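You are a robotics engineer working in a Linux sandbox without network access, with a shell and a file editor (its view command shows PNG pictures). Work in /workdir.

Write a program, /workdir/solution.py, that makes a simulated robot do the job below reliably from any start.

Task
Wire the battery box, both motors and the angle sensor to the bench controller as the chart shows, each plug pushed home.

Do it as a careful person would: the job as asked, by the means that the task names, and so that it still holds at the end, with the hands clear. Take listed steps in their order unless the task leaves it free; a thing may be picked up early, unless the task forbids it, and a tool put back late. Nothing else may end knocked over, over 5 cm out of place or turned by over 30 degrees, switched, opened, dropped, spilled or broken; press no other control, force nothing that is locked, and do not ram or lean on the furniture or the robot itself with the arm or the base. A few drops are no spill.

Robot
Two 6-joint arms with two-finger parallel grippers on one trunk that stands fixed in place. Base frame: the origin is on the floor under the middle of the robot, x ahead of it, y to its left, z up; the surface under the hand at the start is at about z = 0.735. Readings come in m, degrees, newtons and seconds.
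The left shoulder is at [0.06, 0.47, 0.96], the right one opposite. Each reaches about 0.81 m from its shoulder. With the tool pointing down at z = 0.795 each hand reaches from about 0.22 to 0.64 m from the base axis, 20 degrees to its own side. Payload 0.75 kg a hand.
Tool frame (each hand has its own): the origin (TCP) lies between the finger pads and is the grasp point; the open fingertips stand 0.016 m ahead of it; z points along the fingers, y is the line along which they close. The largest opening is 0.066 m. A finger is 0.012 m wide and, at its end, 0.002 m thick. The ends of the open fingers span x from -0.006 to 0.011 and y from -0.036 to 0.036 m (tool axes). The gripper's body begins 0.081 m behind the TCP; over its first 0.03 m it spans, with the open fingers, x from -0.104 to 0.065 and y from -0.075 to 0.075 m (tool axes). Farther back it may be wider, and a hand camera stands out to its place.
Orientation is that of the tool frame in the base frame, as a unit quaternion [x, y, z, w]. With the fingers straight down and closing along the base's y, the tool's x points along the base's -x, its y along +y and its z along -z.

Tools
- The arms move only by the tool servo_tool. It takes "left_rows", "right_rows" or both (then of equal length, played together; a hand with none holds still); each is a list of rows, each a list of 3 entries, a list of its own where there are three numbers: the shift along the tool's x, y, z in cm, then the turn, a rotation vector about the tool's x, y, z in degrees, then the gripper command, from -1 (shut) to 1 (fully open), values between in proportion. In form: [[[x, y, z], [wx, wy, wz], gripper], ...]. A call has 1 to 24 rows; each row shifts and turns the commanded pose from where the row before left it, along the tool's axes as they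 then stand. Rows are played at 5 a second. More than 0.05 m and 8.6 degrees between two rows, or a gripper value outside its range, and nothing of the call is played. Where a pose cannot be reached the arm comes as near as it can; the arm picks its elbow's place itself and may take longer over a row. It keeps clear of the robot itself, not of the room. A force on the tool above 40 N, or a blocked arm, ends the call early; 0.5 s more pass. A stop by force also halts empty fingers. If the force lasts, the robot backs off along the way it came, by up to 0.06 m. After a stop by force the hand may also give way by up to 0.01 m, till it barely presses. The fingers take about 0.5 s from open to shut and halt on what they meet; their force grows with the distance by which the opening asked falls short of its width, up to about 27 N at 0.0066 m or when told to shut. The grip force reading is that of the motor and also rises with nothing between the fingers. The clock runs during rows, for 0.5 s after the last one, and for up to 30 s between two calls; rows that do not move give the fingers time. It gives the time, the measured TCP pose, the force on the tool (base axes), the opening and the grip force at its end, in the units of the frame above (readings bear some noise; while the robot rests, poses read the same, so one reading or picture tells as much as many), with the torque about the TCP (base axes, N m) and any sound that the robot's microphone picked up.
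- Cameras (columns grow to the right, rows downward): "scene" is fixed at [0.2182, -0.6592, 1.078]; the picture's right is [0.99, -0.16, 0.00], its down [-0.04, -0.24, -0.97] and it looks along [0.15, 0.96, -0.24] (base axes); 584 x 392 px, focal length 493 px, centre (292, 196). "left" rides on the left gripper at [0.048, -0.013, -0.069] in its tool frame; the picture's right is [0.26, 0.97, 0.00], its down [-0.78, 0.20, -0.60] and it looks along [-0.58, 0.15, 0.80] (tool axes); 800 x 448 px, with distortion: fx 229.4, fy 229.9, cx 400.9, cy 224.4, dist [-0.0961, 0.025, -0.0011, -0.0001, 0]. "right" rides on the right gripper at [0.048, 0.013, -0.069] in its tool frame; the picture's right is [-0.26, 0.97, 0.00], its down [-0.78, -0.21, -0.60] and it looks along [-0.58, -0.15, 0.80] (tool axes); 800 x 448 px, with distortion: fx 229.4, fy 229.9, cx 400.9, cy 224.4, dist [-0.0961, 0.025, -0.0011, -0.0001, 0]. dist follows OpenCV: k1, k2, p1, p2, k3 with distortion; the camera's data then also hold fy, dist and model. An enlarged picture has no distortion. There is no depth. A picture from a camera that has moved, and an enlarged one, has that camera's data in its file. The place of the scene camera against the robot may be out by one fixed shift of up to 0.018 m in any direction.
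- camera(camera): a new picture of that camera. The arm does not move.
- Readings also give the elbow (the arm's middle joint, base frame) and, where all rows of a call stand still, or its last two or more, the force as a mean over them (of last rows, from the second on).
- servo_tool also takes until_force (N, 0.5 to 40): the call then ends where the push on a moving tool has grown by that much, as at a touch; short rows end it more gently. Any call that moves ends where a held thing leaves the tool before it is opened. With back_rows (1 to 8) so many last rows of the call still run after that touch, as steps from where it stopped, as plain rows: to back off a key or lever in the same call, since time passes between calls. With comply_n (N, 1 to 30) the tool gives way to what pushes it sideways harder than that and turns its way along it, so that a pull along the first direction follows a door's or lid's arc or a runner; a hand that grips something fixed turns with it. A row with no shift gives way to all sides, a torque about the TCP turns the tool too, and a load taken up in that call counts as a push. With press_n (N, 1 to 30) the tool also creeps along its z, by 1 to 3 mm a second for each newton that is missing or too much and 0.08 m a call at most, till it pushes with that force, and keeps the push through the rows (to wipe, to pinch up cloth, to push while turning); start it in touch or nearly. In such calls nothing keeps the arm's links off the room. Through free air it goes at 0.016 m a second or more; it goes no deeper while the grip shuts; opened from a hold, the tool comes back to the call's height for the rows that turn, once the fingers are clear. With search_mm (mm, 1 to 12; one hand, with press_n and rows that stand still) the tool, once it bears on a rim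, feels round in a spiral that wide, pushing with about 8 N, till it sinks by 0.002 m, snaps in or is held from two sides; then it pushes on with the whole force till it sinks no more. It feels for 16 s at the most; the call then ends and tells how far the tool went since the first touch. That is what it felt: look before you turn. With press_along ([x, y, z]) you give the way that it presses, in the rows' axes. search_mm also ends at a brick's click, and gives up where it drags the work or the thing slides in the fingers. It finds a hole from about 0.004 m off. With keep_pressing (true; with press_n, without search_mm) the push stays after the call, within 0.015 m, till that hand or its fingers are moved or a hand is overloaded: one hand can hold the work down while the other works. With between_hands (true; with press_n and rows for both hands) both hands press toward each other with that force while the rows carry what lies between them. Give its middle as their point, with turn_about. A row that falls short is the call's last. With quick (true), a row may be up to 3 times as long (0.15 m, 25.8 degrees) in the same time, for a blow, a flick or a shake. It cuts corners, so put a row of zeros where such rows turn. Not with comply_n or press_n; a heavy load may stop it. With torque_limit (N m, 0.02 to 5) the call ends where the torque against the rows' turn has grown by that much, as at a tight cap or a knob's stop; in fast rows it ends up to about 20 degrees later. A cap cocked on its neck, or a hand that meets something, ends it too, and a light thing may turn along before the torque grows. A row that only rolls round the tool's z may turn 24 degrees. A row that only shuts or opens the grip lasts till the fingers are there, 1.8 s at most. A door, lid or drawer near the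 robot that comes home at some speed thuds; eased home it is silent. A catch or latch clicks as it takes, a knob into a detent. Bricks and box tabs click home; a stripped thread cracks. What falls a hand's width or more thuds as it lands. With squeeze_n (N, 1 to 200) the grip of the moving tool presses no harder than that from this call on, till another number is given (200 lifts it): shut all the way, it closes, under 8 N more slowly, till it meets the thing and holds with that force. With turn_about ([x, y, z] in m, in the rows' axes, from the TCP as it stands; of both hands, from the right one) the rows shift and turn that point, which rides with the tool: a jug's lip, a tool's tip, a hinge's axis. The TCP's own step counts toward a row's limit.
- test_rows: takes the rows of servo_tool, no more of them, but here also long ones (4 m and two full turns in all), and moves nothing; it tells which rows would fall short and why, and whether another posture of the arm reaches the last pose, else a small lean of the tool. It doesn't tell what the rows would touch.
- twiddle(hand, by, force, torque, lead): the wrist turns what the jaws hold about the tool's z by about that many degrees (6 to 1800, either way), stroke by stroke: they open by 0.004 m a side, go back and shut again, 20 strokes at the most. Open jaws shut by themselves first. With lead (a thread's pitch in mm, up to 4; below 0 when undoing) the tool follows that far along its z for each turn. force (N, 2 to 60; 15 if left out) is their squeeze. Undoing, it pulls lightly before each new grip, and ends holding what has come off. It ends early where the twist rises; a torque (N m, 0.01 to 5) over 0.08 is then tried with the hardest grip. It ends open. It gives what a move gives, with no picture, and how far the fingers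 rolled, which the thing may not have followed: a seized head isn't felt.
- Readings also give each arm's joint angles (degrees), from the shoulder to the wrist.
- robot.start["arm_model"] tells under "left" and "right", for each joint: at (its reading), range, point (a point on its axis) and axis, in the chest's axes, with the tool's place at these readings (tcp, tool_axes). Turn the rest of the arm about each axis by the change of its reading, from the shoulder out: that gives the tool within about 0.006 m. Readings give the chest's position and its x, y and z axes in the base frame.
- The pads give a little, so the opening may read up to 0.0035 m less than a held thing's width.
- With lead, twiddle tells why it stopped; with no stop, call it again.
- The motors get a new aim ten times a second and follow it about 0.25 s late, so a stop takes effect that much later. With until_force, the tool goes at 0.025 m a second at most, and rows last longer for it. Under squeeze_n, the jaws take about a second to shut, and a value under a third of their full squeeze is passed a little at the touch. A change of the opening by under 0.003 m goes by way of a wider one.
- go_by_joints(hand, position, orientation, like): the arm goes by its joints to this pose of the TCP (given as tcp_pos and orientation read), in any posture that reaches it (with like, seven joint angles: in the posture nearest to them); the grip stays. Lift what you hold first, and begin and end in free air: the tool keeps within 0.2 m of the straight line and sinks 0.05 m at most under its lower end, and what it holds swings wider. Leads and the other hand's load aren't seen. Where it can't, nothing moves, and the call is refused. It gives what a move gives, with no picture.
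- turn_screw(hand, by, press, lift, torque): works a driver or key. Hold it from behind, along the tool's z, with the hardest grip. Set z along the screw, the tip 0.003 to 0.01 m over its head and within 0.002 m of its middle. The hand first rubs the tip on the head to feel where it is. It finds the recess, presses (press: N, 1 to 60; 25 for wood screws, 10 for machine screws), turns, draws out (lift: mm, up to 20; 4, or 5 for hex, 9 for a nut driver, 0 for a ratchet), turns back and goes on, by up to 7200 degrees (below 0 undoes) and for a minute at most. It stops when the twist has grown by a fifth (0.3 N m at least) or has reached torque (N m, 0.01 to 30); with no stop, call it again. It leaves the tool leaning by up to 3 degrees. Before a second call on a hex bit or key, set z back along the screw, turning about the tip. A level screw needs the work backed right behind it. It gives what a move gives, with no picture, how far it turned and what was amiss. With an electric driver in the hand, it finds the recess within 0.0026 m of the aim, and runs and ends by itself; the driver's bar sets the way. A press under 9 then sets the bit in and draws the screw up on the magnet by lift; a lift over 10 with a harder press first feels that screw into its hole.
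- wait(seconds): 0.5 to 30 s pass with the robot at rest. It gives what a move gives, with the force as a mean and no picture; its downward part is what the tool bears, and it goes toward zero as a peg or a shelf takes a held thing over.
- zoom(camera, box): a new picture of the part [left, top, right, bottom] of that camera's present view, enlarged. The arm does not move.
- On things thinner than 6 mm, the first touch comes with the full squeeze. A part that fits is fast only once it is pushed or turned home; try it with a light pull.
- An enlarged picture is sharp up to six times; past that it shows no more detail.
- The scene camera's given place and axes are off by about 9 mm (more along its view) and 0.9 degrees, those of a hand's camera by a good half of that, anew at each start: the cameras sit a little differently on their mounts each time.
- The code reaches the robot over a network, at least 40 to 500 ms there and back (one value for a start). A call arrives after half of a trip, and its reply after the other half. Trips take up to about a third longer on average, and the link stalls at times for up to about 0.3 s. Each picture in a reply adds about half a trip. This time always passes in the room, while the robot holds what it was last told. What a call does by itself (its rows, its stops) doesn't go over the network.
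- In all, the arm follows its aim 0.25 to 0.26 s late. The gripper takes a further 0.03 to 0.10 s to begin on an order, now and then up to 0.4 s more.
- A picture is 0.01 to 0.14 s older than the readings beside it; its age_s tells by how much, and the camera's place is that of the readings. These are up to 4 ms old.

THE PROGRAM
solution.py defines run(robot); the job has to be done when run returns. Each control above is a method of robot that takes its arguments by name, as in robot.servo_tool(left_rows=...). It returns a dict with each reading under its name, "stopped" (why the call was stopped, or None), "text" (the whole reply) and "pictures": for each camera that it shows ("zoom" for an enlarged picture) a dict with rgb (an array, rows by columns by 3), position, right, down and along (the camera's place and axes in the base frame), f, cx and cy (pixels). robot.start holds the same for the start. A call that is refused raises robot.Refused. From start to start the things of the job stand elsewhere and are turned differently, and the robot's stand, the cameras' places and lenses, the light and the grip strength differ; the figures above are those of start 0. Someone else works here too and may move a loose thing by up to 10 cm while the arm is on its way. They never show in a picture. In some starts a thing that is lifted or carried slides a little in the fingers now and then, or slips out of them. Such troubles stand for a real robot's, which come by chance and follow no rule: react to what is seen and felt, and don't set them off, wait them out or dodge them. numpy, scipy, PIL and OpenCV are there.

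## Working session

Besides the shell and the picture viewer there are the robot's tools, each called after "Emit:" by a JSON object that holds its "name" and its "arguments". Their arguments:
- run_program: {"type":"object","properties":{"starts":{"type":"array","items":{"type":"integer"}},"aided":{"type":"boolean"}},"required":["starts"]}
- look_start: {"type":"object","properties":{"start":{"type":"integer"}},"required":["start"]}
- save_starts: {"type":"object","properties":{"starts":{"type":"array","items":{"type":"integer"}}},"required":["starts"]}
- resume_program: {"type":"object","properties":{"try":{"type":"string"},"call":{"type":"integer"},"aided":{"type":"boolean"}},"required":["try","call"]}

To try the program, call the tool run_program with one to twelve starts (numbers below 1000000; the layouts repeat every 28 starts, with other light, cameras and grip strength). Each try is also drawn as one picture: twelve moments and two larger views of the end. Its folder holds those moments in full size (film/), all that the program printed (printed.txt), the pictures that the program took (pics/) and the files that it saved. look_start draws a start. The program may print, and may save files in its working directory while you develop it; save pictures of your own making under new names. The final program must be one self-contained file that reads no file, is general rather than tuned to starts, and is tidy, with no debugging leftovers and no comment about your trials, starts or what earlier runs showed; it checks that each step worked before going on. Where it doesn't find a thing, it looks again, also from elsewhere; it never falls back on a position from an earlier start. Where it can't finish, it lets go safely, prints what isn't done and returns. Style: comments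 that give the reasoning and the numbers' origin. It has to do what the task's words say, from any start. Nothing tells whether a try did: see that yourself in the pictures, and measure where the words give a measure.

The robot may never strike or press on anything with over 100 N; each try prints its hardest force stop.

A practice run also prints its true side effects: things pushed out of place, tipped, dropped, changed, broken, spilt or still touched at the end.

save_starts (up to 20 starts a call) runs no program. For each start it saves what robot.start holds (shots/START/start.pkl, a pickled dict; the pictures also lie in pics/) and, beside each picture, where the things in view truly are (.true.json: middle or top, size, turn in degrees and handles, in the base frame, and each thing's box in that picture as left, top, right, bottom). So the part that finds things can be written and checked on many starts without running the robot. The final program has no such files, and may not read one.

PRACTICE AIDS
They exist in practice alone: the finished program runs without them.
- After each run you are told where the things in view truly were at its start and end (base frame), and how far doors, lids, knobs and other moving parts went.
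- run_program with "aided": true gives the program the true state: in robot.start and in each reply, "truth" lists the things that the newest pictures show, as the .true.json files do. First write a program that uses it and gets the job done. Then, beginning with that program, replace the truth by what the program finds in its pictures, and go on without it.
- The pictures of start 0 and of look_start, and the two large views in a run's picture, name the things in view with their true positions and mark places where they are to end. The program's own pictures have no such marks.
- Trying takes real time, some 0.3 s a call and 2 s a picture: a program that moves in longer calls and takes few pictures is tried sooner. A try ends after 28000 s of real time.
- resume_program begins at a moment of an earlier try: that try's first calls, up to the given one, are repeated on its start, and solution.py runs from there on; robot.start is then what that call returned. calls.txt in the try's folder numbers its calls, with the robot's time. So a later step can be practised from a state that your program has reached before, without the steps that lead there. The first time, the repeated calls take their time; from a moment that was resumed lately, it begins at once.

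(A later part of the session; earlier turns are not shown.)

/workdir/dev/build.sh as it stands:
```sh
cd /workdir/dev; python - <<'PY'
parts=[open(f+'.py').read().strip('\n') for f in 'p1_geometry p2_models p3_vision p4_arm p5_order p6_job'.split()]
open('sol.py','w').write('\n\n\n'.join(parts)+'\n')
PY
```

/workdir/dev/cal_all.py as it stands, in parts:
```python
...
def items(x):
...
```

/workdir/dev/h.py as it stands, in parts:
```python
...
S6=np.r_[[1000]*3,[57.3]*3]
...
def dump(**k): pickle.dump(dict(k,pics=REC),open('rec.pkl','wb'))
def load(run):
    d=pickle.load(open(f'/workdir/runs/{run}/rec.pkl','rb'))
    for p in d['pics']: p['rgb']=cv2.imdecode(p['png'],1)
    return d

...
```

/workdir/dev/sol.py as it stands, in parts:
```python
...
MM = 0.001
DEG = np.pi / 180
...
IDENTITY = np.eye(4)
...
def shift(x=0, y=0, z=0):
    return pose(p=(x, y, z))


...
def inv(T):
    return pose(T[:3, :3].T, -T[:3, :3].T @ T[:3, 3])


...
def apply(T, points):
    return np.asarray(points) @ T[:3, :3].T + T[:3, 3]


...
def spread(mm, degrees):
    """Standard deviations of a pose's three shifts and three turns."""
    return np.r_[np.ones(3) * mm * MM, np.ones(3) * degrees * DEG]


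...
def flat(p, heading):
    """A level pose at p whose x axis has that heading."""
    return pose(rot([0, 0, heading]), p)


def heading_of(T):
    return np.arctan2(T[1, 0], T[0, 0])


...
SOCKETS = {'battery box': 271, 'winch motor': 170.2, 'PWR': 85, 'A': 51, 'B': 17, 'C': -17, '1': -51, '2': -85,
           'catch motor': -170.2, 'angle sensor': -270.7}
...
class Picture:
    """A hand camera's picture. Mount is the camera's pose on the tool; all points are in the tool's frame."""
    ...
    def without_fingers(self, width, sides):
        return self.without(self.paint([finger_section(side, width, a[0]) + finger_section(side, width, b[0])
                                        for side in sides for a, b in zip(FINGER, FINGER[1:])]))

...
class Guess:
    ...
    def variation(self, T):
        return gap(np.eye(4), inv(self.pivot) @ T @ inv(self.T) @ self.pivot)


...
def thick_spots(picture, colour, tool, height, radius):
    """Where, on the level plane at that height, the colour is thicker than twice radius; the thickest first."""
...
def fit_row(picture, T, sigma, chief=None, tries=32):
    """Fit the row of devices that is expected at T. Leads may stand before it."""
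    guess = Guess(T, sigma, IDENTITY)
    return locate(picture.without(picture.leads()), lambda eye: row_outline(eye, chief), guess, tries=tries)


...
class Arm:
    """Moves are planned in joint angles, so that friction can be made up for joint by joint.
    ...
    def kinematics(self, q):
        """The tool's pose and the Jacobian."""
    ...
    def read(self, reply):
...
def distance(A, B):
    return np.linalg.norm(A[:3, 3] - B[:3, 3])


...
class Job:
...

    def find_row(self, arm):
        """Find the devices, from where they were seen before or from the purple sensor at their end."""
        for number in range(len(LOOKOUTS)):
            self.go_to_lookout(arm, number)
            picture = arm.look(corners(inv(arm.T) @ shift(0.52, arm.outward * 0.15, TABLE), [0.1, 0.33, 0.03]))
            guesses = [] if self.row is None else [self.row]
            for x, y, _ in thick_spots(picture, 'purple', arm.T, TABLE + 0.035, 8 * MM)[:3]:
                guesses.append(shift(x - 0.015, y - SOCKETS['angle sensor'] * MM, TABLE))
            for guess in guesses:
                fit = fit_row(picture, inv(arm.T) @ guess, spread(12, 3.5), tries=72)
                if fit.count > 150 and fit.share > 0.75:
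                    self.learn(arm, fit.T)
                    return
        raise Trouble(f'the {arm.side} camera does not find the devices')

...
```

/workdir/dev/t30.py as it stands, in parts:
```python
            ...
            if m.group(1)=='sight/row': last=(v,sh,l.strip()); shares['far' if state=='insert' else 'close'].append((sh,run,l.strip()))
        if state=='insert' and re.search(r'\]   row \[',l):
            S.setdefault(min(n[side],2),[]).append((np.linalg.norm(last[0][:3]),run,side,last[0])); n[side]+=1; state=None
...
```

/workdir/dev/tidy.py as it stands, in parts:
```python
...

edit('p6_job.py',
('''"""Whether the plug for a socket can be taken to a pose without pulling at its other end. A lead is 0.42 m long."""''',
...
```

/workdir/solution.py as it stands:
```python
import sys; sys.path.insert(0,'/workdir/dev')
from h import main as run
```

```bash
cd /workdir/dev; cp sol.py banked42.py; python summ.py '042_*' | tail -11; cat > t39.py <<'E'
import h,glob,pickle,re
from h import *
out={}; offs=[]; ch={'left':[],'right':[]}; nl={}
for f in sorted(glob.glob('../runs/0[34]*/rec.pkl')):
    run=f.split('/')[2]; d=pickle.load(open(f,'rb')); st=run.split('start')[1]
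    ps=[p for p in d['pics'] if p['who']=='find_row']
    nl[st]=len(ps)
    for p in ps:
        p.pop('truth',None); p['run']=run; p['row']=d['row']; out[(st,p['side'])]=p
    L=[l for l in open(f.replace('rec.pkl','log.txt')) if re.search(r'\]   row \[',l)]
    if len(L)>6: offs.append(np.array(re.search(r'@\S+ \[(.*)\]',L[-1]).group(1).split(),float))
print('looks',np.bincount(list(nl.values()))); print('offsets sd',np.std(offs,0),'max',np.abs(offs).max(0))
for (st,side),p in out.items():
    _,G,sig,T,n,of=p['fits'][-1]; ch[side].append(np.r_[Guess(G,sig,IDENTITY).variation(T)*S6,n,100*n/of])
for s,v in ch.items(): v=np.array(v); print(s,len(v),'sd',v[:,:6].std(0),'max',np.abs(v[:,:6]).max(0),'least count, share',v[:,6:].min(0))
pickle.dump(list(out.values()),open('rows.pkl','wb'))
E
python t39.py; cat > t40.py <<'E'
import h,sys,pickle,time
from h import *
P=pickle.load(open('rows.pkl','rb')); part=int(sys.argv[1]); rng=np.random.default_rng(part)
class R: start=pickle.load(open('../shots/1000/start.pkl','rb'))
arms={s:Arm(R,s) for s in ('left','right')}
side=('left','right')[part]; res={}
for p in [p for p in P if p['side']==side][-30:]:
    p['rgb']=cv2.imdecode(p['png'],1); pic=Picture(p,p['mount'],p.get('gain',1.0)).without_fingers(p['width'],(-1,1))
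    true=p['fits'][-1][3]; a=arms[side]; q=p['reading']; row=a.kinematics(q)[0]@true
    for sd in (2.5,4):
        tool=a.kinematics(q+rng.normal(size=6)*sd*DEG)[0]
        if side=='left': guesses=[flat((*(row[:2,3]+rng.normal(size=2)*sd*4*MM),row[2,3]),heading_of(row)+rng.normal()*sd*0.5*DEG)]
        else: guesses=[]
        for x,y,_ in thick_spots(pic,'purple',tool,row[2,3]+0.035,8*MM)[:3]: guesses.append(row@shift(*apply(inv(row),[x-0.015,y-SOCKETS['angle sensor']*MM,0])[:2]))
        for name,sig,tries in (('now',spread(12,3.5),72),('wide',spread(20,6),200)):
            ok=0; t=time.process_time()
            for g in guesses:
                fit=fit_row(pic,inv(tool)@g,sig,tries=tries)
                if fit.count>150 and fit.share>0.75: ok=1 if distance(fit.T,true)<0.008 else -1; break
            res.setdefault((sd,name),[]).append((ok,time.process_time()-t))
for k,v in res.items(): v=np.array(v); print(side,k,'found',(v[:,0]==1).sum(),'wrong',(v[:,0]==-1).sum(),'of',len(v),'cpu %.1f'%v[:,1].mean())
E
time (OMP_NUM_THREADS=1 python t40.py 0 & OMP_NUM_THREADS=1 python t40.py 1; wait)
```

```text
042_85  ang win_ win 2>-125_ cat>-25_ B 2 cat_ cat A PWR bat | 445
042_208  win cat>-25_ B 2 ang cat_ cat PWR bat A |+ 409
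042_1008  ang cat A 2 win PWR bat B |+ 370
042_1014  bat PWR ang 2>-200_ cat A>-100_ win A_ A B 2 |+ 457
042_1018  win cat>-25_ B 2 ang bat cat_ cat A PWR? PWR |+ 432
042_1026  2 ang A>175_ win cat_ cat B A PWR bat |+ 408
042_1027  cat_ A>200_ win A PWR bat cat B 2 ang | 429
042_1028  2 ang cat A>25_ win bat PWR B A_ A | 398
042_1039  bat PWR win ang 2 cat>-25_ B cat_ cat A | 395
042_1058  ang 2 cat>-25_ A PWR bat win_ win B cat | 400
rounds,tugs,relays,pops,troubles,repush,calls [102, 0, 21, 0, 1, 5, 4143]
looks [  0   0 104   1]
offsets sd [1.  0.3 0.4 2.2 1.6 2. ] max [2.2 1.  1.6 4.5 4.1 5.3]
left 105 sd [13.9  7.5  6.2  2.1  2.   3.3] max [37.3 21.2 18.1  5.4  4.3  9.4] least count, share [174.   91.9]
right 105 sd [21.9 18.9 12.5  2.   1.7  2.7] max [46.9 50.5 29.   4.1  4.7  5.5] least count, share [169.   92.4]
right (2.5, 'now') found 29 wrong 0 of 30 cpu 1.8
right (2.5, 'wide') found 30 wrong 0 of 30 cpu 5.3
right (4, 'now') found 18 wrong 2 of 30 cpu 2.4
right (4, 'wide') found 26 wrong 1 of 30 cpu 5.7
left (2.5, 'now') found 29 wrong 0 of 30 cpu 1.9
left (2.5, 'wide') found 30 wrong 0 of 30 cpu 4.7
left (4, 'now') found 17 wrong 0 of 30 cpu 2.8
left (4, 'wide') found 26 wrong 0 of 30 cpu 5.8
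real	7m48.751s
user	15m17.642s
sys	0m0.446s
```

```bash
cd /workdir/dev; python - <<'E'
s=open('p6_job.py').read()
s=s.replace('''        """Find the devices, from where they were seen before or from the purple sensor at their end."""
''','''        """Find the devices, from where the other camera saw them or from the purple sensor at their end.
        Each further look searches more widely."""
''')
s=s.replace('''                fit = fit_row(picture, inv(arm.T) @ guess, spread(12, 3.5), tries=72)
                if fit.count > 150 and fit.share > 0.75:''','''                fit = fit_row(picture, inv(arm.T) @ guess, spread(15, 4) * (1 + number / 4), tries=100 + 50 * number)
                if fit.count > 120 and fit.share > 0.85:''')
open('p6_job.py','w').write(s)
E
sh build.sh; cp sol.py ../solution.py; cd ..; awk 'length>120' solution.py; wc -l solution.py; grep -n -i -E 'open\(|pickle|imwrite|import |truth|debug|trial|start [0-9]|earlier run|layout' solution.py; python - <<'E'
import ast,re
src=open('/workdir/solution.py').read(); tree=ast.parse(src)
names=[n.name for n in ast.walk(tree) if isinstance(n,(ast.FunctionDef,ast.ClassDef))]+[t.id for n in tree.body if isinstance(n,ast.Assign) for t in n.targets if isinstance(t,ast.Name)]
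print('used once only:',[n for n in names if len(re.findall(r'\b'+n+r'\b',src))<2])
E
sed -n '/def find_mount/,/def learn/p' solution.py
```

```text
1548 solution.py
7:import copy
8:import dataclasses
9:import functools
10:import heapq
11:import itertools
12:import typing
14:import cv2
15:import numpy as np
16:from scipy.ndimage import gaussian_filter1d
17:from scipy.optimize import least_squares
18:from scipy.spatial.transform import Rotation
used once only: []
    def find_mount(self, arm):
        """The camera sits up to 20 mm off its given place: find that from the dark fingers over the light table,
        and its colour cast from the table."""
        for x, y in ((0.26, 0.18), (0.3, 0.13), (0.2, 0.15), (0.26, 0.1), (0.22, 0.26)):
            arm.travel(pose(leaning(0), (x, arm.outward * y, TABLE + 0.2)))
            edges = finger_outline(arm.width)
            picture = arm.look(np.r_[edges[:, :3], corners(shift(z=0.016), [0.02, 0.04, 0])], fingers=())
            fit = locate(picture, lambda eye: edges, Guess(IDENTITY, spread(8, 0.3), IDENTITY), tries=120)
            if fit.share > 0.75:
                arm.mount, arm.gain = inv(fit.T) @ arm.mount, TABLE_COLOUR / picture.light_colour()
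                return
        raise Trouble(f'the {arm.side} camera does not make out the fingers')

    def find_row(self, arm):
        """Find the devices, from where the other camera saw them or from the purple sensor at their end.
        Each further look searches more widely."""
        for number in range(len(LOOKOUTS)):
            self.go_to_lookout(arm, number)
            picture = arm.look(corners(inv(arm.T) @ shift(0.52, arm.outward * 0.15, TABLE), [0.1, 0.33, 0.03]))
            guesses = [] if self.row is None else [self.row]
            for x, y, _ in thick_spots(picture, 'purple', arm.T, TABLE + 0.035, 8 * MM)[:3]:
                guesses.append(shift(x - 0.015, y - SOCKETS['angle sensor'] * MM, TABLE))
            for guess in guesses:
                fit = fit_row(picture, inv(arm.T) @ guess, spread(15, 4) * (1 + number / 4), tries=100 + 50 * number)
                if fit.count > 120 and fit.share > 0.85:
                    self.learn(arm, fit.T)
                    return
        raise Trouble(f'the {arm.side} camera does not find the devices')

    def find_offsets(self, arm):
        """Look at the devices from near by: from a lookout alone the hand's place there is up to 25 mm out."""
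        for y in arm.outward * np.array([0.17, 0.1, 0.24]):
            arm.travel(self.row @ pose(leaning(20 * DEG), (-0.08, y, 0.11)))
            row = inv(arm.T) @ self.row
            fit = fit_row(arm.look(corners(row @ shift(0, y, 0.03), [0.04, 0.2, 0.03])), row, spread(12, 3), tries=72)
            if fit.count > 100 and fit.share > 0.8:
                self.learn(arm, fit.T)
                break
        self.go_to_lookout(arm)

    def learn(self, arm, seen):
```

Emit:
{"name": "run_program", "arguments": {"starts": [220,221,222,223,224,225,226,227,228,229,230,231], "aided": false}}

```text
start 220: the program ran to its end; ended at 721 s after 376 calls; force stops 0; side effects: none; picture: runs/043_start220/film.png
truly, at the start (base frame, m): red lead middle [0.246, 0.197, 0.738]; red plug middle [0.358, 0.173, 0.742], turned -129.0 degrees; red plug middle [0.293, 0.093, 0.742], turned -129.0 degrees; yellow lead middle [0.328, -0.101, 0.738]; yellow plug middle [0.393, -0.006, 0.742], turned -63.0 degrees; yellow plug middle [0.444, -0.097, 0.742], turned -61.0 degrees; blue lead middle [0.302, 0.002, 0.739]; blue plug middle [0.406, -0.052, 0.742], turned -92.0 degrees; blue plug middle [0.406, 0.052, 0.742], turned -90.0 degrees; green lead middle [0.297, -0.349, 0.738]; green plug middle [0.403, -0.398, 0.742], turned -88.0 degrees; green plug middle [0.4, -0.294, 0.742], turned -88.0 degrees; fork post middle [0.354, 0.405, 0.8], turned -90.0 degrees; wiring chart middle [0.75, -0.152, 0.868], turned -89.0 degrees
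truly, at the end (base frame, m): red lead middle [0.374, 0.093, 0.749]; red plug middle [0.469, 0.185, 0.765], turned -90.0 degrees; red plug middle [0.47, 0.0, 0.765], turned -90.0 degrees; yellow lead middle [0.372, 0.005, 0.748]; yellow plug middle [0.471, 0.085, 0.765], turned -89.0 degrees; yellow plug middle [0.471, -0.068, 0.765], turned -90.0 degrees; blue lead middle [0.379, -0.145, 0.751]; blue plug middle [0.471, -0.255, 0.765], turned -90.0 degrees; blue plug middle [0.471, -0.034, 0.765], turned -89.0 degrees; green lead middle [0.374, -0.263, 0.747]; green plug middle [0.471, -0.355, 0.764], turned -89.0 degrees; green plug middle [0.471, -0.17, 0.765], turned -89.0 degrees; fork post middle [0.354, 0.405, 0.8], turned -90.0 degrees; throwing ball middle [0.354, 0.477, 0.769], turned 90.0 degrees; boom extension middle [0.266, 0.487, 0.744], turned -92.0 degrees
All eight plugs are home.

start 221: the program ran to its end; ended at 622 s after 411 calls; force stops 0; side effects: none; picture: runs/043_start221/film.png
truly, at the start (base frame, m): red lead middle [0.326, 0.26, 0.738]; red plug middle [0.425, 0.319, 0.742], turned -86.0 degrees; red plug middle [0.431, 0.215, 0.742], turned -86.0 degrees; yellow lead middle [0.254, -0.018, 0.738]; yellow plug middle [0.367, 0.01, 0.742], turned -103.0 degrees; yellow plug middle [0.344, -0.092, 0.742], turned -103.0 degrees; blue lead middle [0.318, -0.023, 0.739]; blue plug middle [0.437, -0.011, 0.742], turned -55.0 degrees; blue plug middle [0.377, 0.074, 0.742], turned -55.0 degrees; green lead middle [0.252, -0.298, 0.738]; green plug middle [0.369, -0.302, 0.742], turned -65.0 degrees; green plug middle [0.325, -0.207, 0.742], turned -65.0 degrees
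truly, at the end (base frame, m): red lead middle [0.374, 0.193, 0.749]; red plug middle [0.47, 0.285, 0.765], turned -90.0 degrees; red plug middle [0.469, 0.1, 0.766], turned -90.0 degrees; yellow lead middle [0.371, 0.11, 0.75]; yellow plug middle [0.471, 0.185, 0.765], turned -90.0 degrees; yellow plug middle [0.471, 0.032, 0.766], turned -90.0 degrees; blue lead middle [0.384, -0.03, 0.758]; blue plug middle [0.471, -0.155, 0.765], turned -90.0 degrees; blue plug middle [0.471, 0.065, 0.765], turned -87.0 degrees; green lead middle [0.373, -0.162, 0.755]; green plug middle [0.471, -0.255, 0.765], turned -90.0 degrees; green plug middle [0.471, -0.07, 0.765], turned -90.0 degrees; fork post middle [0.354, 0.505, 0.8], turned -90.0 degrees
All eight plugs are home.

start 222: the program ran to its end; ended at 687 s after 402 calls; force stops 0; side effects: none; picture: runs/043_start222/film.png
truly, at the start (base frame, m): red lead middle [0.247, 0.129, 0.739]; red plug middle [0.312, 0.223, 0.742], turned -61.0 degrees; red plug middle [0.359, 0.133, 0.742], turned -60.0 degrees; yellow lead middle [0.323, -0.169, 0.738]; yellow plug middle [0.415, -0.097, 0.742], turned -79.0 degrees; yellow plug middle [0.435, -0.199, 0.742], turned -79.0 degrees; blue lead middle [0.296, 0.026, 0.738]; blue plug middle [0.399, -0.026, 0.742], turned -89.0 degrees; blue plug middle [0.401, 0.078, 0.742], turned -91.0 degrees; green lead middle [0.308, -0.307, 0.738]; green plug middle [0.399, -0.38, 0.742], turned -102.0 degrees; green plug middle [0.421, -0.278, 0.742], turned -102.0 degrees; fork post middle [0.354, 0.405, 0.8], turned -90.0 degrees; wiring chart middle [0.711, -0.074, 0.868], turned -91.0 degrees; throwing ball middle [0.354, 0.477, 0.769], turned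 90.0 degrees
truly, at the end (base frame, m): red lead middle [0.374, 0.092, 0.751]; red plug middle [0.469, 0.186, 0.765], turned -91.0 degrees; red plug middle [0.47, 0.0, 0.765], turned -90.0 degrees; yellow lead middle [0.371, 0.008, 0.749]; yellow plug middle [0.471, 0.085, 0.765], turned -89.0 degrees; yellow plug middle [0.471, -0.068, 0.765], turned -90.0 degrees; blue lead middle [0.379, -0.145, 0.748]; blue plug middle [0.471, -0.255, 0.764], turned -90.0 degrees; blue plug middle [0.471, -0.034, 0.764], turned -90.0 degrees; green lead middle [0.374, -0.263, 0.747]; green plug middle [0.471, -0.355, 0.765], turned -90.0 degrees; green plug middle [0.471, -0.17, 0.765], turned -90.0 degrees; fork post middle [0.354, 0.405, 0.8], turned -90.0 degrees; throwing ball middle [0.354, 0.477, 0.769], turned 90.0 degrees; boom extension middle [0.266, 0.487, 0.744], turned -92.0 degrees
All eight plugs are home.

start 223: the program ran to its end; ended at 648 s after 394 calls; force stops 0; side effects: none; picture: runs/043_start223/film.png
truly, at the start (base frame, m): red lead middle [0.241, 0.307, 0.738]; red plug middle [0.356, 0.302, 0.742], turned -119.0 degrees; red plug middle [0.305, 0.211, 0.742], turned -119.0 degrees; yellow lead middle [0.25, -0.108, 0.739]; yellow plug middle [0.342, -0.036, 0.742], turned -78.0 degrees; yellow plug middle [0.362, -0.138, 0.742], turned -79.0 degrees; blue lead middle [0.262, 0.125, 0.738]; blue plug middle [0.34, 0.039, 0.742], turned -111.0 degrees; blue plug middle [0.377, 0.136, 0.742], turned -111.0 degrees; green lead middle [0.262, -0.141, 0.738]; green plug middle [0.362, -0.181, 0.742], turned -82.0 degrees; green plug middle [0.368, -0.076, 0.742], turned -80.0 degrees; wiring chart middle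 [0.643, 0.113, 0.868], turned -88.0 degrees; fork post middle [0.304, 0.505, 0.8], turned -90.0 degrees
truly, at the end (base frame, m): red lead middle [0.324, 0.193, 0.751]; red plug middle [0.42, 0.285, 0.765], turned -91.0 degrees; red plug middle [0.419, 0.1, 0.765], turned -90.0 degrees; yellow lead middle [0.321, 0.109, 0.75]; yellow plug middle [0.421, 0.185, 0.766], turned -91.0 degrees; yellow plug middle [0.421, 0.032, 0.765], turned -91.0 degrees; blue lead middle [0.33, -0.045, 0.749]; blue plug middle [0.421, -0.155, 0.765], turned -90.0 degrees; blue plug middle [0.421, 0.066, 0.765], turned -90.0 degrees; green lead middle [0.324, -0.163, 0.749]; green plug middle [0.421, -0.255, 0.765], turned -90.0 degrees; green plug middle [0.421, -0.07, 0.766], turned -90.0 degrees; fork post middle [0.304, 0.505, 0.8], turned -90.0 degrees
All eight plugs are home.

start 224: the program ran to its end; ended at 644 s after 363 calls; force stops 0; side effects: none; picture: runs/043_start224/film.png
truly, at the start (base frame, m): red lead middle [0.343, 0.464, 0.738]; red plug middle [0.456, 0.484, 0.742], turned -107.0 degrees; red plug middle [0.425, 0.384, 0.742], turned -107.0 degrees; yellow lead middle [0.251, 0.174, 0.738]; yellow plug middle [0.362, 0.209, 0.742], turned -99.0 degrees; yellow plug middle [0.345, 0.106, 0.742], turned -99.0 degrees; blue lead middle [0.328, 0.069, 0.742]; blue plug middle [0.44, 0.021, 0.742], turned -82.0 degrees; blue plug middle [0.425, 0.124, 0.742], turned -82.0 degrees; green lead middle [0.239, -0.086, 0.738]; green plug middle [0.355, -0.089, 0.742], turned -65.0 degrees; green plug middle [0.311, 0.005, 0.742], turned -65.0 degrees; wiring chart middle [0.733, 0.064, 0.868], turned -89.0 degrees; fork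 post middle [0.354, 0.605, 0.8], turned -90.0 degrees
truly, at the end (base frame, m): red lead middle [0.374, 0.293, 0.751]; red plug middle [0.469, 0.386, 0.765], turned -91.0 degrees; red plug middle [0.47, 0.2, 0.765], turned -90.0 degrees; yellow lead middle [0.371, 0.211, 0.748]; yellow plug middle [0.471, 0.285, 0.765], turned -90.0 degrees; yellow plug middle [0.471, 0.132, 0.765], turned -90.0 degrees; blue lead middle [0.378, 0.062, 0.751]; blue plug middle [0.471, -0.054, 0.765], turned -92.0 degrees; blue plug middle [0.471, 0.165, 0.765], turned -88.0 degrees; green lead middle [0.374, -0.063, 0.75]; green plug middle [0.471, -0.155, 0.765], turned -90.0 degrees; green plug middle [0.471, 0.03, 0.766], turned -89.0 degrees
All eight plugs are home.

start 225: the program ran to its end; ended at 744 s after 448 calls; force stops 0; side effects: none; picture: runs/043_start225/film.png
truly, at the start (base frame, m): red lead middle [0.351, 0.349, 0.738]; red plug middle [0.466, 0.35, 0.742], turned -116.0 degrees; red plug middle [0.42, 0.257, 0.742], turned -116.0 degrees; yellow lead middle [0.347, -0.068, 0.74]; yellow plug middle [0.417, -0.01, 0.742], turned -65.0 degrees; yellow plug middle [0.461, -0.104, 0.742], turned -65.0 degrees; blue lead middle [0.347, 0.139, 0.738]; blue plug middle [0.416, 0.046, 0.742], turned -117.0 degrees; blue plug middle [0.464, 0.138, 0.742], turned -117.0 degrees; green lead middle [0.268, -0.093, 0.738]; green plug middle [0.357, -0.167, 0.742], turned -103.0 degrees; green plug middle [0.381, -0.065, 0.742], turned -103.0 degrees
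truly, at the end (base frame, m): red lead middle [0.424, 0.191, 0.749]; red plug middle [0.519, 0.285, 0.765], turned -89.0 degrees; red plug middle [0.519, 0.1, 0.765], turned -90.0 degrees; yellow lead middle [0.43, 0.129, 0.751]; yellow plug middle [0.521, 0.185, 0.765], turned -89.0 degrees; yellow plug middle [0.521, 0.032, 0.765], turned -90.0 degrees; blue lead middle [0.43, -0.044, 0.75]; blue plug middle [0.521, -0.155, 0.765], turned -91.0 degrees; blue plug middle [0.521, 0.067, 0.765], turned -90.0 degrees; green lead middle [0.424, -0.163, 0.748]; green plug middle [0.521, -0.255, 0.765], turned -90.0 degrees; green plug middle [0.521, -0.07, 0.765], turned -90.0 degrees; fork post middle [0.404, 0.505, 0.8], turned -90.0 degrees
All eight plugs are home.

start 226: the program ran to its end; ended at 668 s after 449 calls; force stops 0; side effects: none; picture: runs/043_start226/film.png
truly, at the start (base frame, m): red lead middle [0.246, 0.214, 0.738]; red plug middle [0.317, 0.298, 0.742], turned -66.0 degrees; red plug middle [0.363, 0.207, 0.742], turned -70.0 degrees; yellow lead middle [0.28, -0.038, 0.738]; yellow plug middle [0.392, -0.005, 0.742], turned -100.0 degrees; yellow plug middle [0.373, -0.108, 0.742], turned -100.0 degrees; blue lead middle [0.314, 0.113, 0.738]; blue plug middle [0.411, 0.048, 0.742], turned -96.0 degrees; blue plug middle [0.424, 0.152, 0.742], turned -98.0 degrees; green lead middle [0.301, -0.175, 0.738]; green plug middle [0.36, -0.275, 0.742], turned -123.0 degrees; green plug middle [0.417, -0.188, 0.742], turned -123.0 degrees; fork post middle [0.354, 0.505, 0.8], turned -90.0 degrees; wiring chart middle [0.74, 0.003, 0.868], turned -83.0 degrees
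truly, at the end (base frame, m): red lead middle [0.374, 0.194, 0.749]; red plug middle [0.469, 0.285, 0.765], turned -90.0 degrees; red plug middle [0.47, 0.1, 0.765], turned -91.0 degrees; yellow lead middle [0.374, 0.125, 0.753]; yellow plug middle [0.471, 0.186, 0.766], turned -93.0 degrees; yellow plug middle [0.471, 0.033, 0.765], turned -92.0 degrees; blue lead middle [0.379, -0.045, 0.749]; blue plug middle [0.471, -0.155, 0.765], turned -90.0 degrees; blue plug middle [0.471, 0.066, 0.765], turned -88.0 degrees; green lead middle [0.374, -0.163, 0.747]; green plug middle [0.471, -0.255, 0.765], turned -90.0 degrees; green plug middle [0.471, -0.07, 0.764], turned -90.0 degrees; fork post middle [0.354, 0.505, 0.8], turned -90.0 degrees
All eight plugs are home.

start 227: the program ran to its end; ended at 794 s after 393 calls; force stops 0; side effects: none; picture: runs/043_start227/film.png
truly, at the start (base frame, m): red lead middle [0.323, 0.175, 0.738]; red plug middle [0.407, 0.252, 0.742], turned -76.0 degrees; red plug middle [0.436, 0.151, 0.742], turned -75.0 degrees; yellow lead middle [0.241, -0.024, 0.738]; yellow plug middle [0.321, 0.061, 0.742], turned -70.0 degrees; yellow plug middle [0.357, -0.037, 0.742], turned -70.0 degrees; blue lead middle [0.248, 0.152, 0.739]; blue plug middle [0.36, 0.106, 0.742], turned -92.0 degrees; blue plug middle [0.344, 0.203, 0.742], turned -92.0 degrees; green lead middle [0.285, -0.198, 0.738]; green plug middle [0.402, -0.198, 0.742], turned -64.0 degrees; green plug middle [0.356, -0.105, 0.742], turned -64.0 degrees; fork post middle [0.354, 0.555, 0.8], turned -90.0 degrees
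truly, at the end (base frame, m): red lead middle [0.374, 0.242, 0.749]; red plug middle [0.47, 0.335, 0.765], turned -90.0 degrees; red plug middle [0.469, 0.15, 0.765], turned -88.0 degrees; yellow lead middle [0.371, 0.159, 0.75]; yellow plug middle [0.471, 0.235, 0.765], turned -90.0 degrees; yellow plug middle [0.471, 0.082, 0.766], turned -91.0 degrees; blue lead middle [0.379, 0.005, 0.751]; blue plug middle [0.471, -0.105, 0.765], turned -91.0 degrees; blue plug middle [0.471, 0.116, 0.766], turned -89.0 degrees; green lead middle [0.374, -0.112, 0.749]; green plug middle [0.471, -0.205, 0.765], turned -91.0 degrees; green plug middle [0.471, -0.02, 0.765], turned -90.0 degrees
All eight plugs are home.

start 228: the program ran to its end; ended at 713 s after 414 calls; force stops 0; side effects: none; picture: runs/043_start228/film.png
truly, at the start (base frame, m): red lead middle [0.384, 0.321, 0.738]; red plug middle [0.494, 0.356, 0.742], turned -100.0 degrees; red plug middle [0.476, 0.253, 0.742], turned -100.0 degrees; yellow lead middle [0.326, -0.067, 0.738]; yellow plug middle [0.435, -0.025, 0.742], turned -96.0 degrees; yellow plug middle [0.425, -0.129, 0.742], turned -96.0 degrees; blue lead middle [0.344, 0.111, 0.738]; blue plug middle [0.427, 0.03, 0.742], turned -108.0 degrees; blue plug middle [0.459, 0.129, 0.742], turned -108.0 degrees; green lead middle [0.377, -0.304, 0.738]; green plug middle [0.492, -0.322, 0.742], turned -72.0 degrees; green plug middle [0.46, -0.223, 0.742], turned -72.0 degrees; fork post middle [0.404, 0.505, 0.8], turned -90.0 degrees
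truly, at the end (base frame, m): red lead middle [0.423, 0.192, 0.752]; red plug middle [0.519, 0.285, 0.766], turned -91.0 degrees; red plug middle [0.519, 0.1, 0.765], turned -90.0 degrees; yellow lead middle [0.421, 0.108, 0.749]; yellow plug middle [0.521, 0.185, 0.765], turned -89.0 degrees; yellow plug middle [0.521, 0.032, 0.765], turned -91.0 degrees; blue lead middle [0.43, -0.044, 0.75]; blue plug middle [0.521, -0.155, 0.765], turned -90.0 degrees; blue plug middle [0.521, 0.066, 0.765], turned -91.0 degrees; green lead middle [0.424, -0.162, 0.748]; green plug middle [0.521, -0.255, 0.765], turned -90.0 degrees; green plug middle [0.521, -0.07, 0.765], turned -90.0 degrees; fork post middle [0.404, 0.505, 0.8], turned -90.0 degrees
All eight plugs are home.

start 229: the program ran to its end; ended at 683 s after 422 calls; force stops 0; side effects: none; picture: runs/043_start229/film.png
truly, at the start (base frame, m): red lead middle [0.298, 0.149, 0.738]; red plug middle [0.395, 0.208, 0.742], turned -86.0 degrees; red plug middle [0.405, 0.105, 0.742], turned -86.0 degrees; yellow lead middle [0.294, -0.129, 0.739]; yellow plug middle [0.377, -0.048, 0.742], turned -71.0 degrees; yellow plug middle [0.409, -0.147, 0.742], turned -73.0 degrees; blue lead middle [0.258, 0.112, 0.739]; blue plug middle [0.361, 0.057, 0.742], turned -91.0 degrees; blue plug middle [0.363, 0.161, 0.742], turned -91.0 degrees; green lead middle [0.303, -0.158, 0.738]; green plug middle [0.4, -0.203, 0.742], turned -83.0 degrees; green plug middle [0.414, -0.097, 0.742], turned -83.0 degrees; fork post middle [0.354, 0.505, 0.8], turned -90.0 degrees
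truly, at the end (base frame, m): red lead middle [0.374, 0.193, 0.749]; red plug middle [0.469, 0.285, 0.765], turned -90.0 degrees; red plug middle [0.469, 0.1, 0.765], turned -90.0 degrees; yellow lead middle [0.371, 0.107, 0.75]; yellow plug middle [0.471, 0.185, 0.765], turned -90.0 degrees; yellow plug middle [0.471, 0.032, 0.765], turned -90.0 degrees; blue lead middle [0.38, -0.044, 0.75]; blue plug middle [0.472, -0.155, 0.765], turned -90.0 degrees; blue plug middle [0.471, 0.066, 0.765], turned -90.0 degrees; green lead middle [0.374, -0.163, 0.748]; green plug middle [0.471, -0.255, 0.765], turned -90.0 degrees; green plug middle [0.471, -0.07, 0.765], turned -90.0 degrees; fork post middle [0.354, 0.505, 0.8], turned -90.0 degrees
All eight plugs are home.

start 230: the program ran to its end; ended at 798 s after 445 calls; force stops 0; side effects: none; picture: runs/043_start230/film.png
truly, at the start (base frame, m): red lead middle [0.313, 0.237, 0.738]; red plug middle [0.407, 0.304, 0.742], turned -82.0 degrees; red plug middle [0.422, 0.201, 0.742], turned -82.0 degrees; yellow lead middle [0.331, -0.077, 0.738]; yellow plug middle [0.44, -0.031, 0.742], turned -92.0 degrees; yellow plug middle [0.43, -0.134, 0.742], turned -94.0 degrees; blue lead middle [0.358, -0.021, 0.739]; blue plug middle [0.461, -0.076, 0.742], turned -93.0 degrees; blue plug middle [0.462, 0.027, 0.742], turned -91.0 degrees; green lead middle [0.253, -0.147, 0.738]; green plug middle [0.355, -0.199, 0.742], turned -90.0 degrees; green plug middle [0.36, -0.096, 0.742], turned -89.0 degrees
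truly, at the end (base frame, m): red lead middle [0.424, 0.193, 0.749]; red plug middle [0.52, 0.285, 0.765], turned -90.0 degrees; red plug middle [0.519, 0.1, 0.765], turned -90.0 degrees; yellow lead middle [0.421, 0.109, 0.749]; yellow plug middle [0.521, 0.185, 0.765], turned -90.0 degrees; yellow plug middle [0.521, 0.032, 0.765], turned -89.0 degrees; blue lead middle [0.43, -0.045, 0.75]; blue plug middle [0.521, -0.155, 0.765], turned -89.0 degrees; blue plug middle [0.521, 0.066, 0.765], turned -89.0 degrees; green lead middle [0.424, -0.163, 0.748]; green plug middle [0.521, -0.256, 0.765], turned -89.0 degrees; green plug middle [0.521, -0.07, 0.765], turned -90.0 degrees; fork post middle [0.404, 0.505, 0.8], turned -90.0 degrees
All eight plugs are home.

start 231: the program ran to its end; ended at 712 s after 420 calls; force stops 0; side effects: none; picture: runs/043_start231/film.png
truly, at the start (base frame, m): red lead middle [0.265, 0.284, 0.738]; red plug middle [0.373, 0.317, 0.742], turned -95.0 degrees; red plug middle [0.36, 0.229, 0.742], turned -94.0 degrees; yellow lead middle [0.283, -0.11, 0.738]; yellow plug middle [0.357, -0.021, 0.742], turned -67.0 degrees; yellow plug middle [0.399, -0.117, 0.742], turned -66.0 degrees; blue lead middle [0.282, 0.15, 0.738]; blue plug middle [0.339, 0.051, 0.742], turned -122.0 degrees; blue plug middle [0.399, 0.136, 0.742], turned -125.0 degrees; green lead middle [0.287, -0.284, 0.738]; green plug middle [0.398, -0.318, 0.742], turned -81.0 degrees; green plug middle [0.381, -0.216, 0.742], turned -81.0 degrees; fork post middle [0.354, 0.505, 0.8], turned -90.0 degrees
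truly, at the end (base frame, m): red lead middle [0.374, 0.192, 0.751]; red plug middle [0.469, 0.285, 0.765], turned -91.0 degrees; red plug middle [0.469, 0.1, 0.765], turned -90.0 degrees; yellow lead middle [0.371, 0.108, 0.749]; yellow plug middle [0.471, 0.185, 0.765], turned -90.0 degrees; yellow plug middle [0.471, 0.032, 0.765], turned -90.0 degrees; blue lead middle [0.38, -0.044, 0.749]; blue plug middle [0.472, -0.155, 0.765], turned -90.0 degrees; blue plug middle [0.471, 0.066, 0.764], turned -90.0 degrees; green lead middle [0.374, -0.163, 0.748]; green plug middle [0.472, -0.255, 0.765], turned -90.0 degrees; green plug middle [0.471, -0.07, 0.765], turned -90.0 degrees; fork post middle [0.354, 0.505, 0.8], turned -90.0 degrees
All eight plugs are home.
```

```bash
cd /workdir && cmp solution.py dev/sol.py && wc -l solution.py && ls runs | tail -14 && ls runs/043_start221
```

```text
1548 solution.py
042_start208
042_start85
043_start220
043_start221
043_start222
043_start223
043_start224
043_start225
043_start226
043_start227
043_start228
043_start229
043_start230
043_start231
calls.txt
film
film.png
pics
printed.txt
solution.py
```

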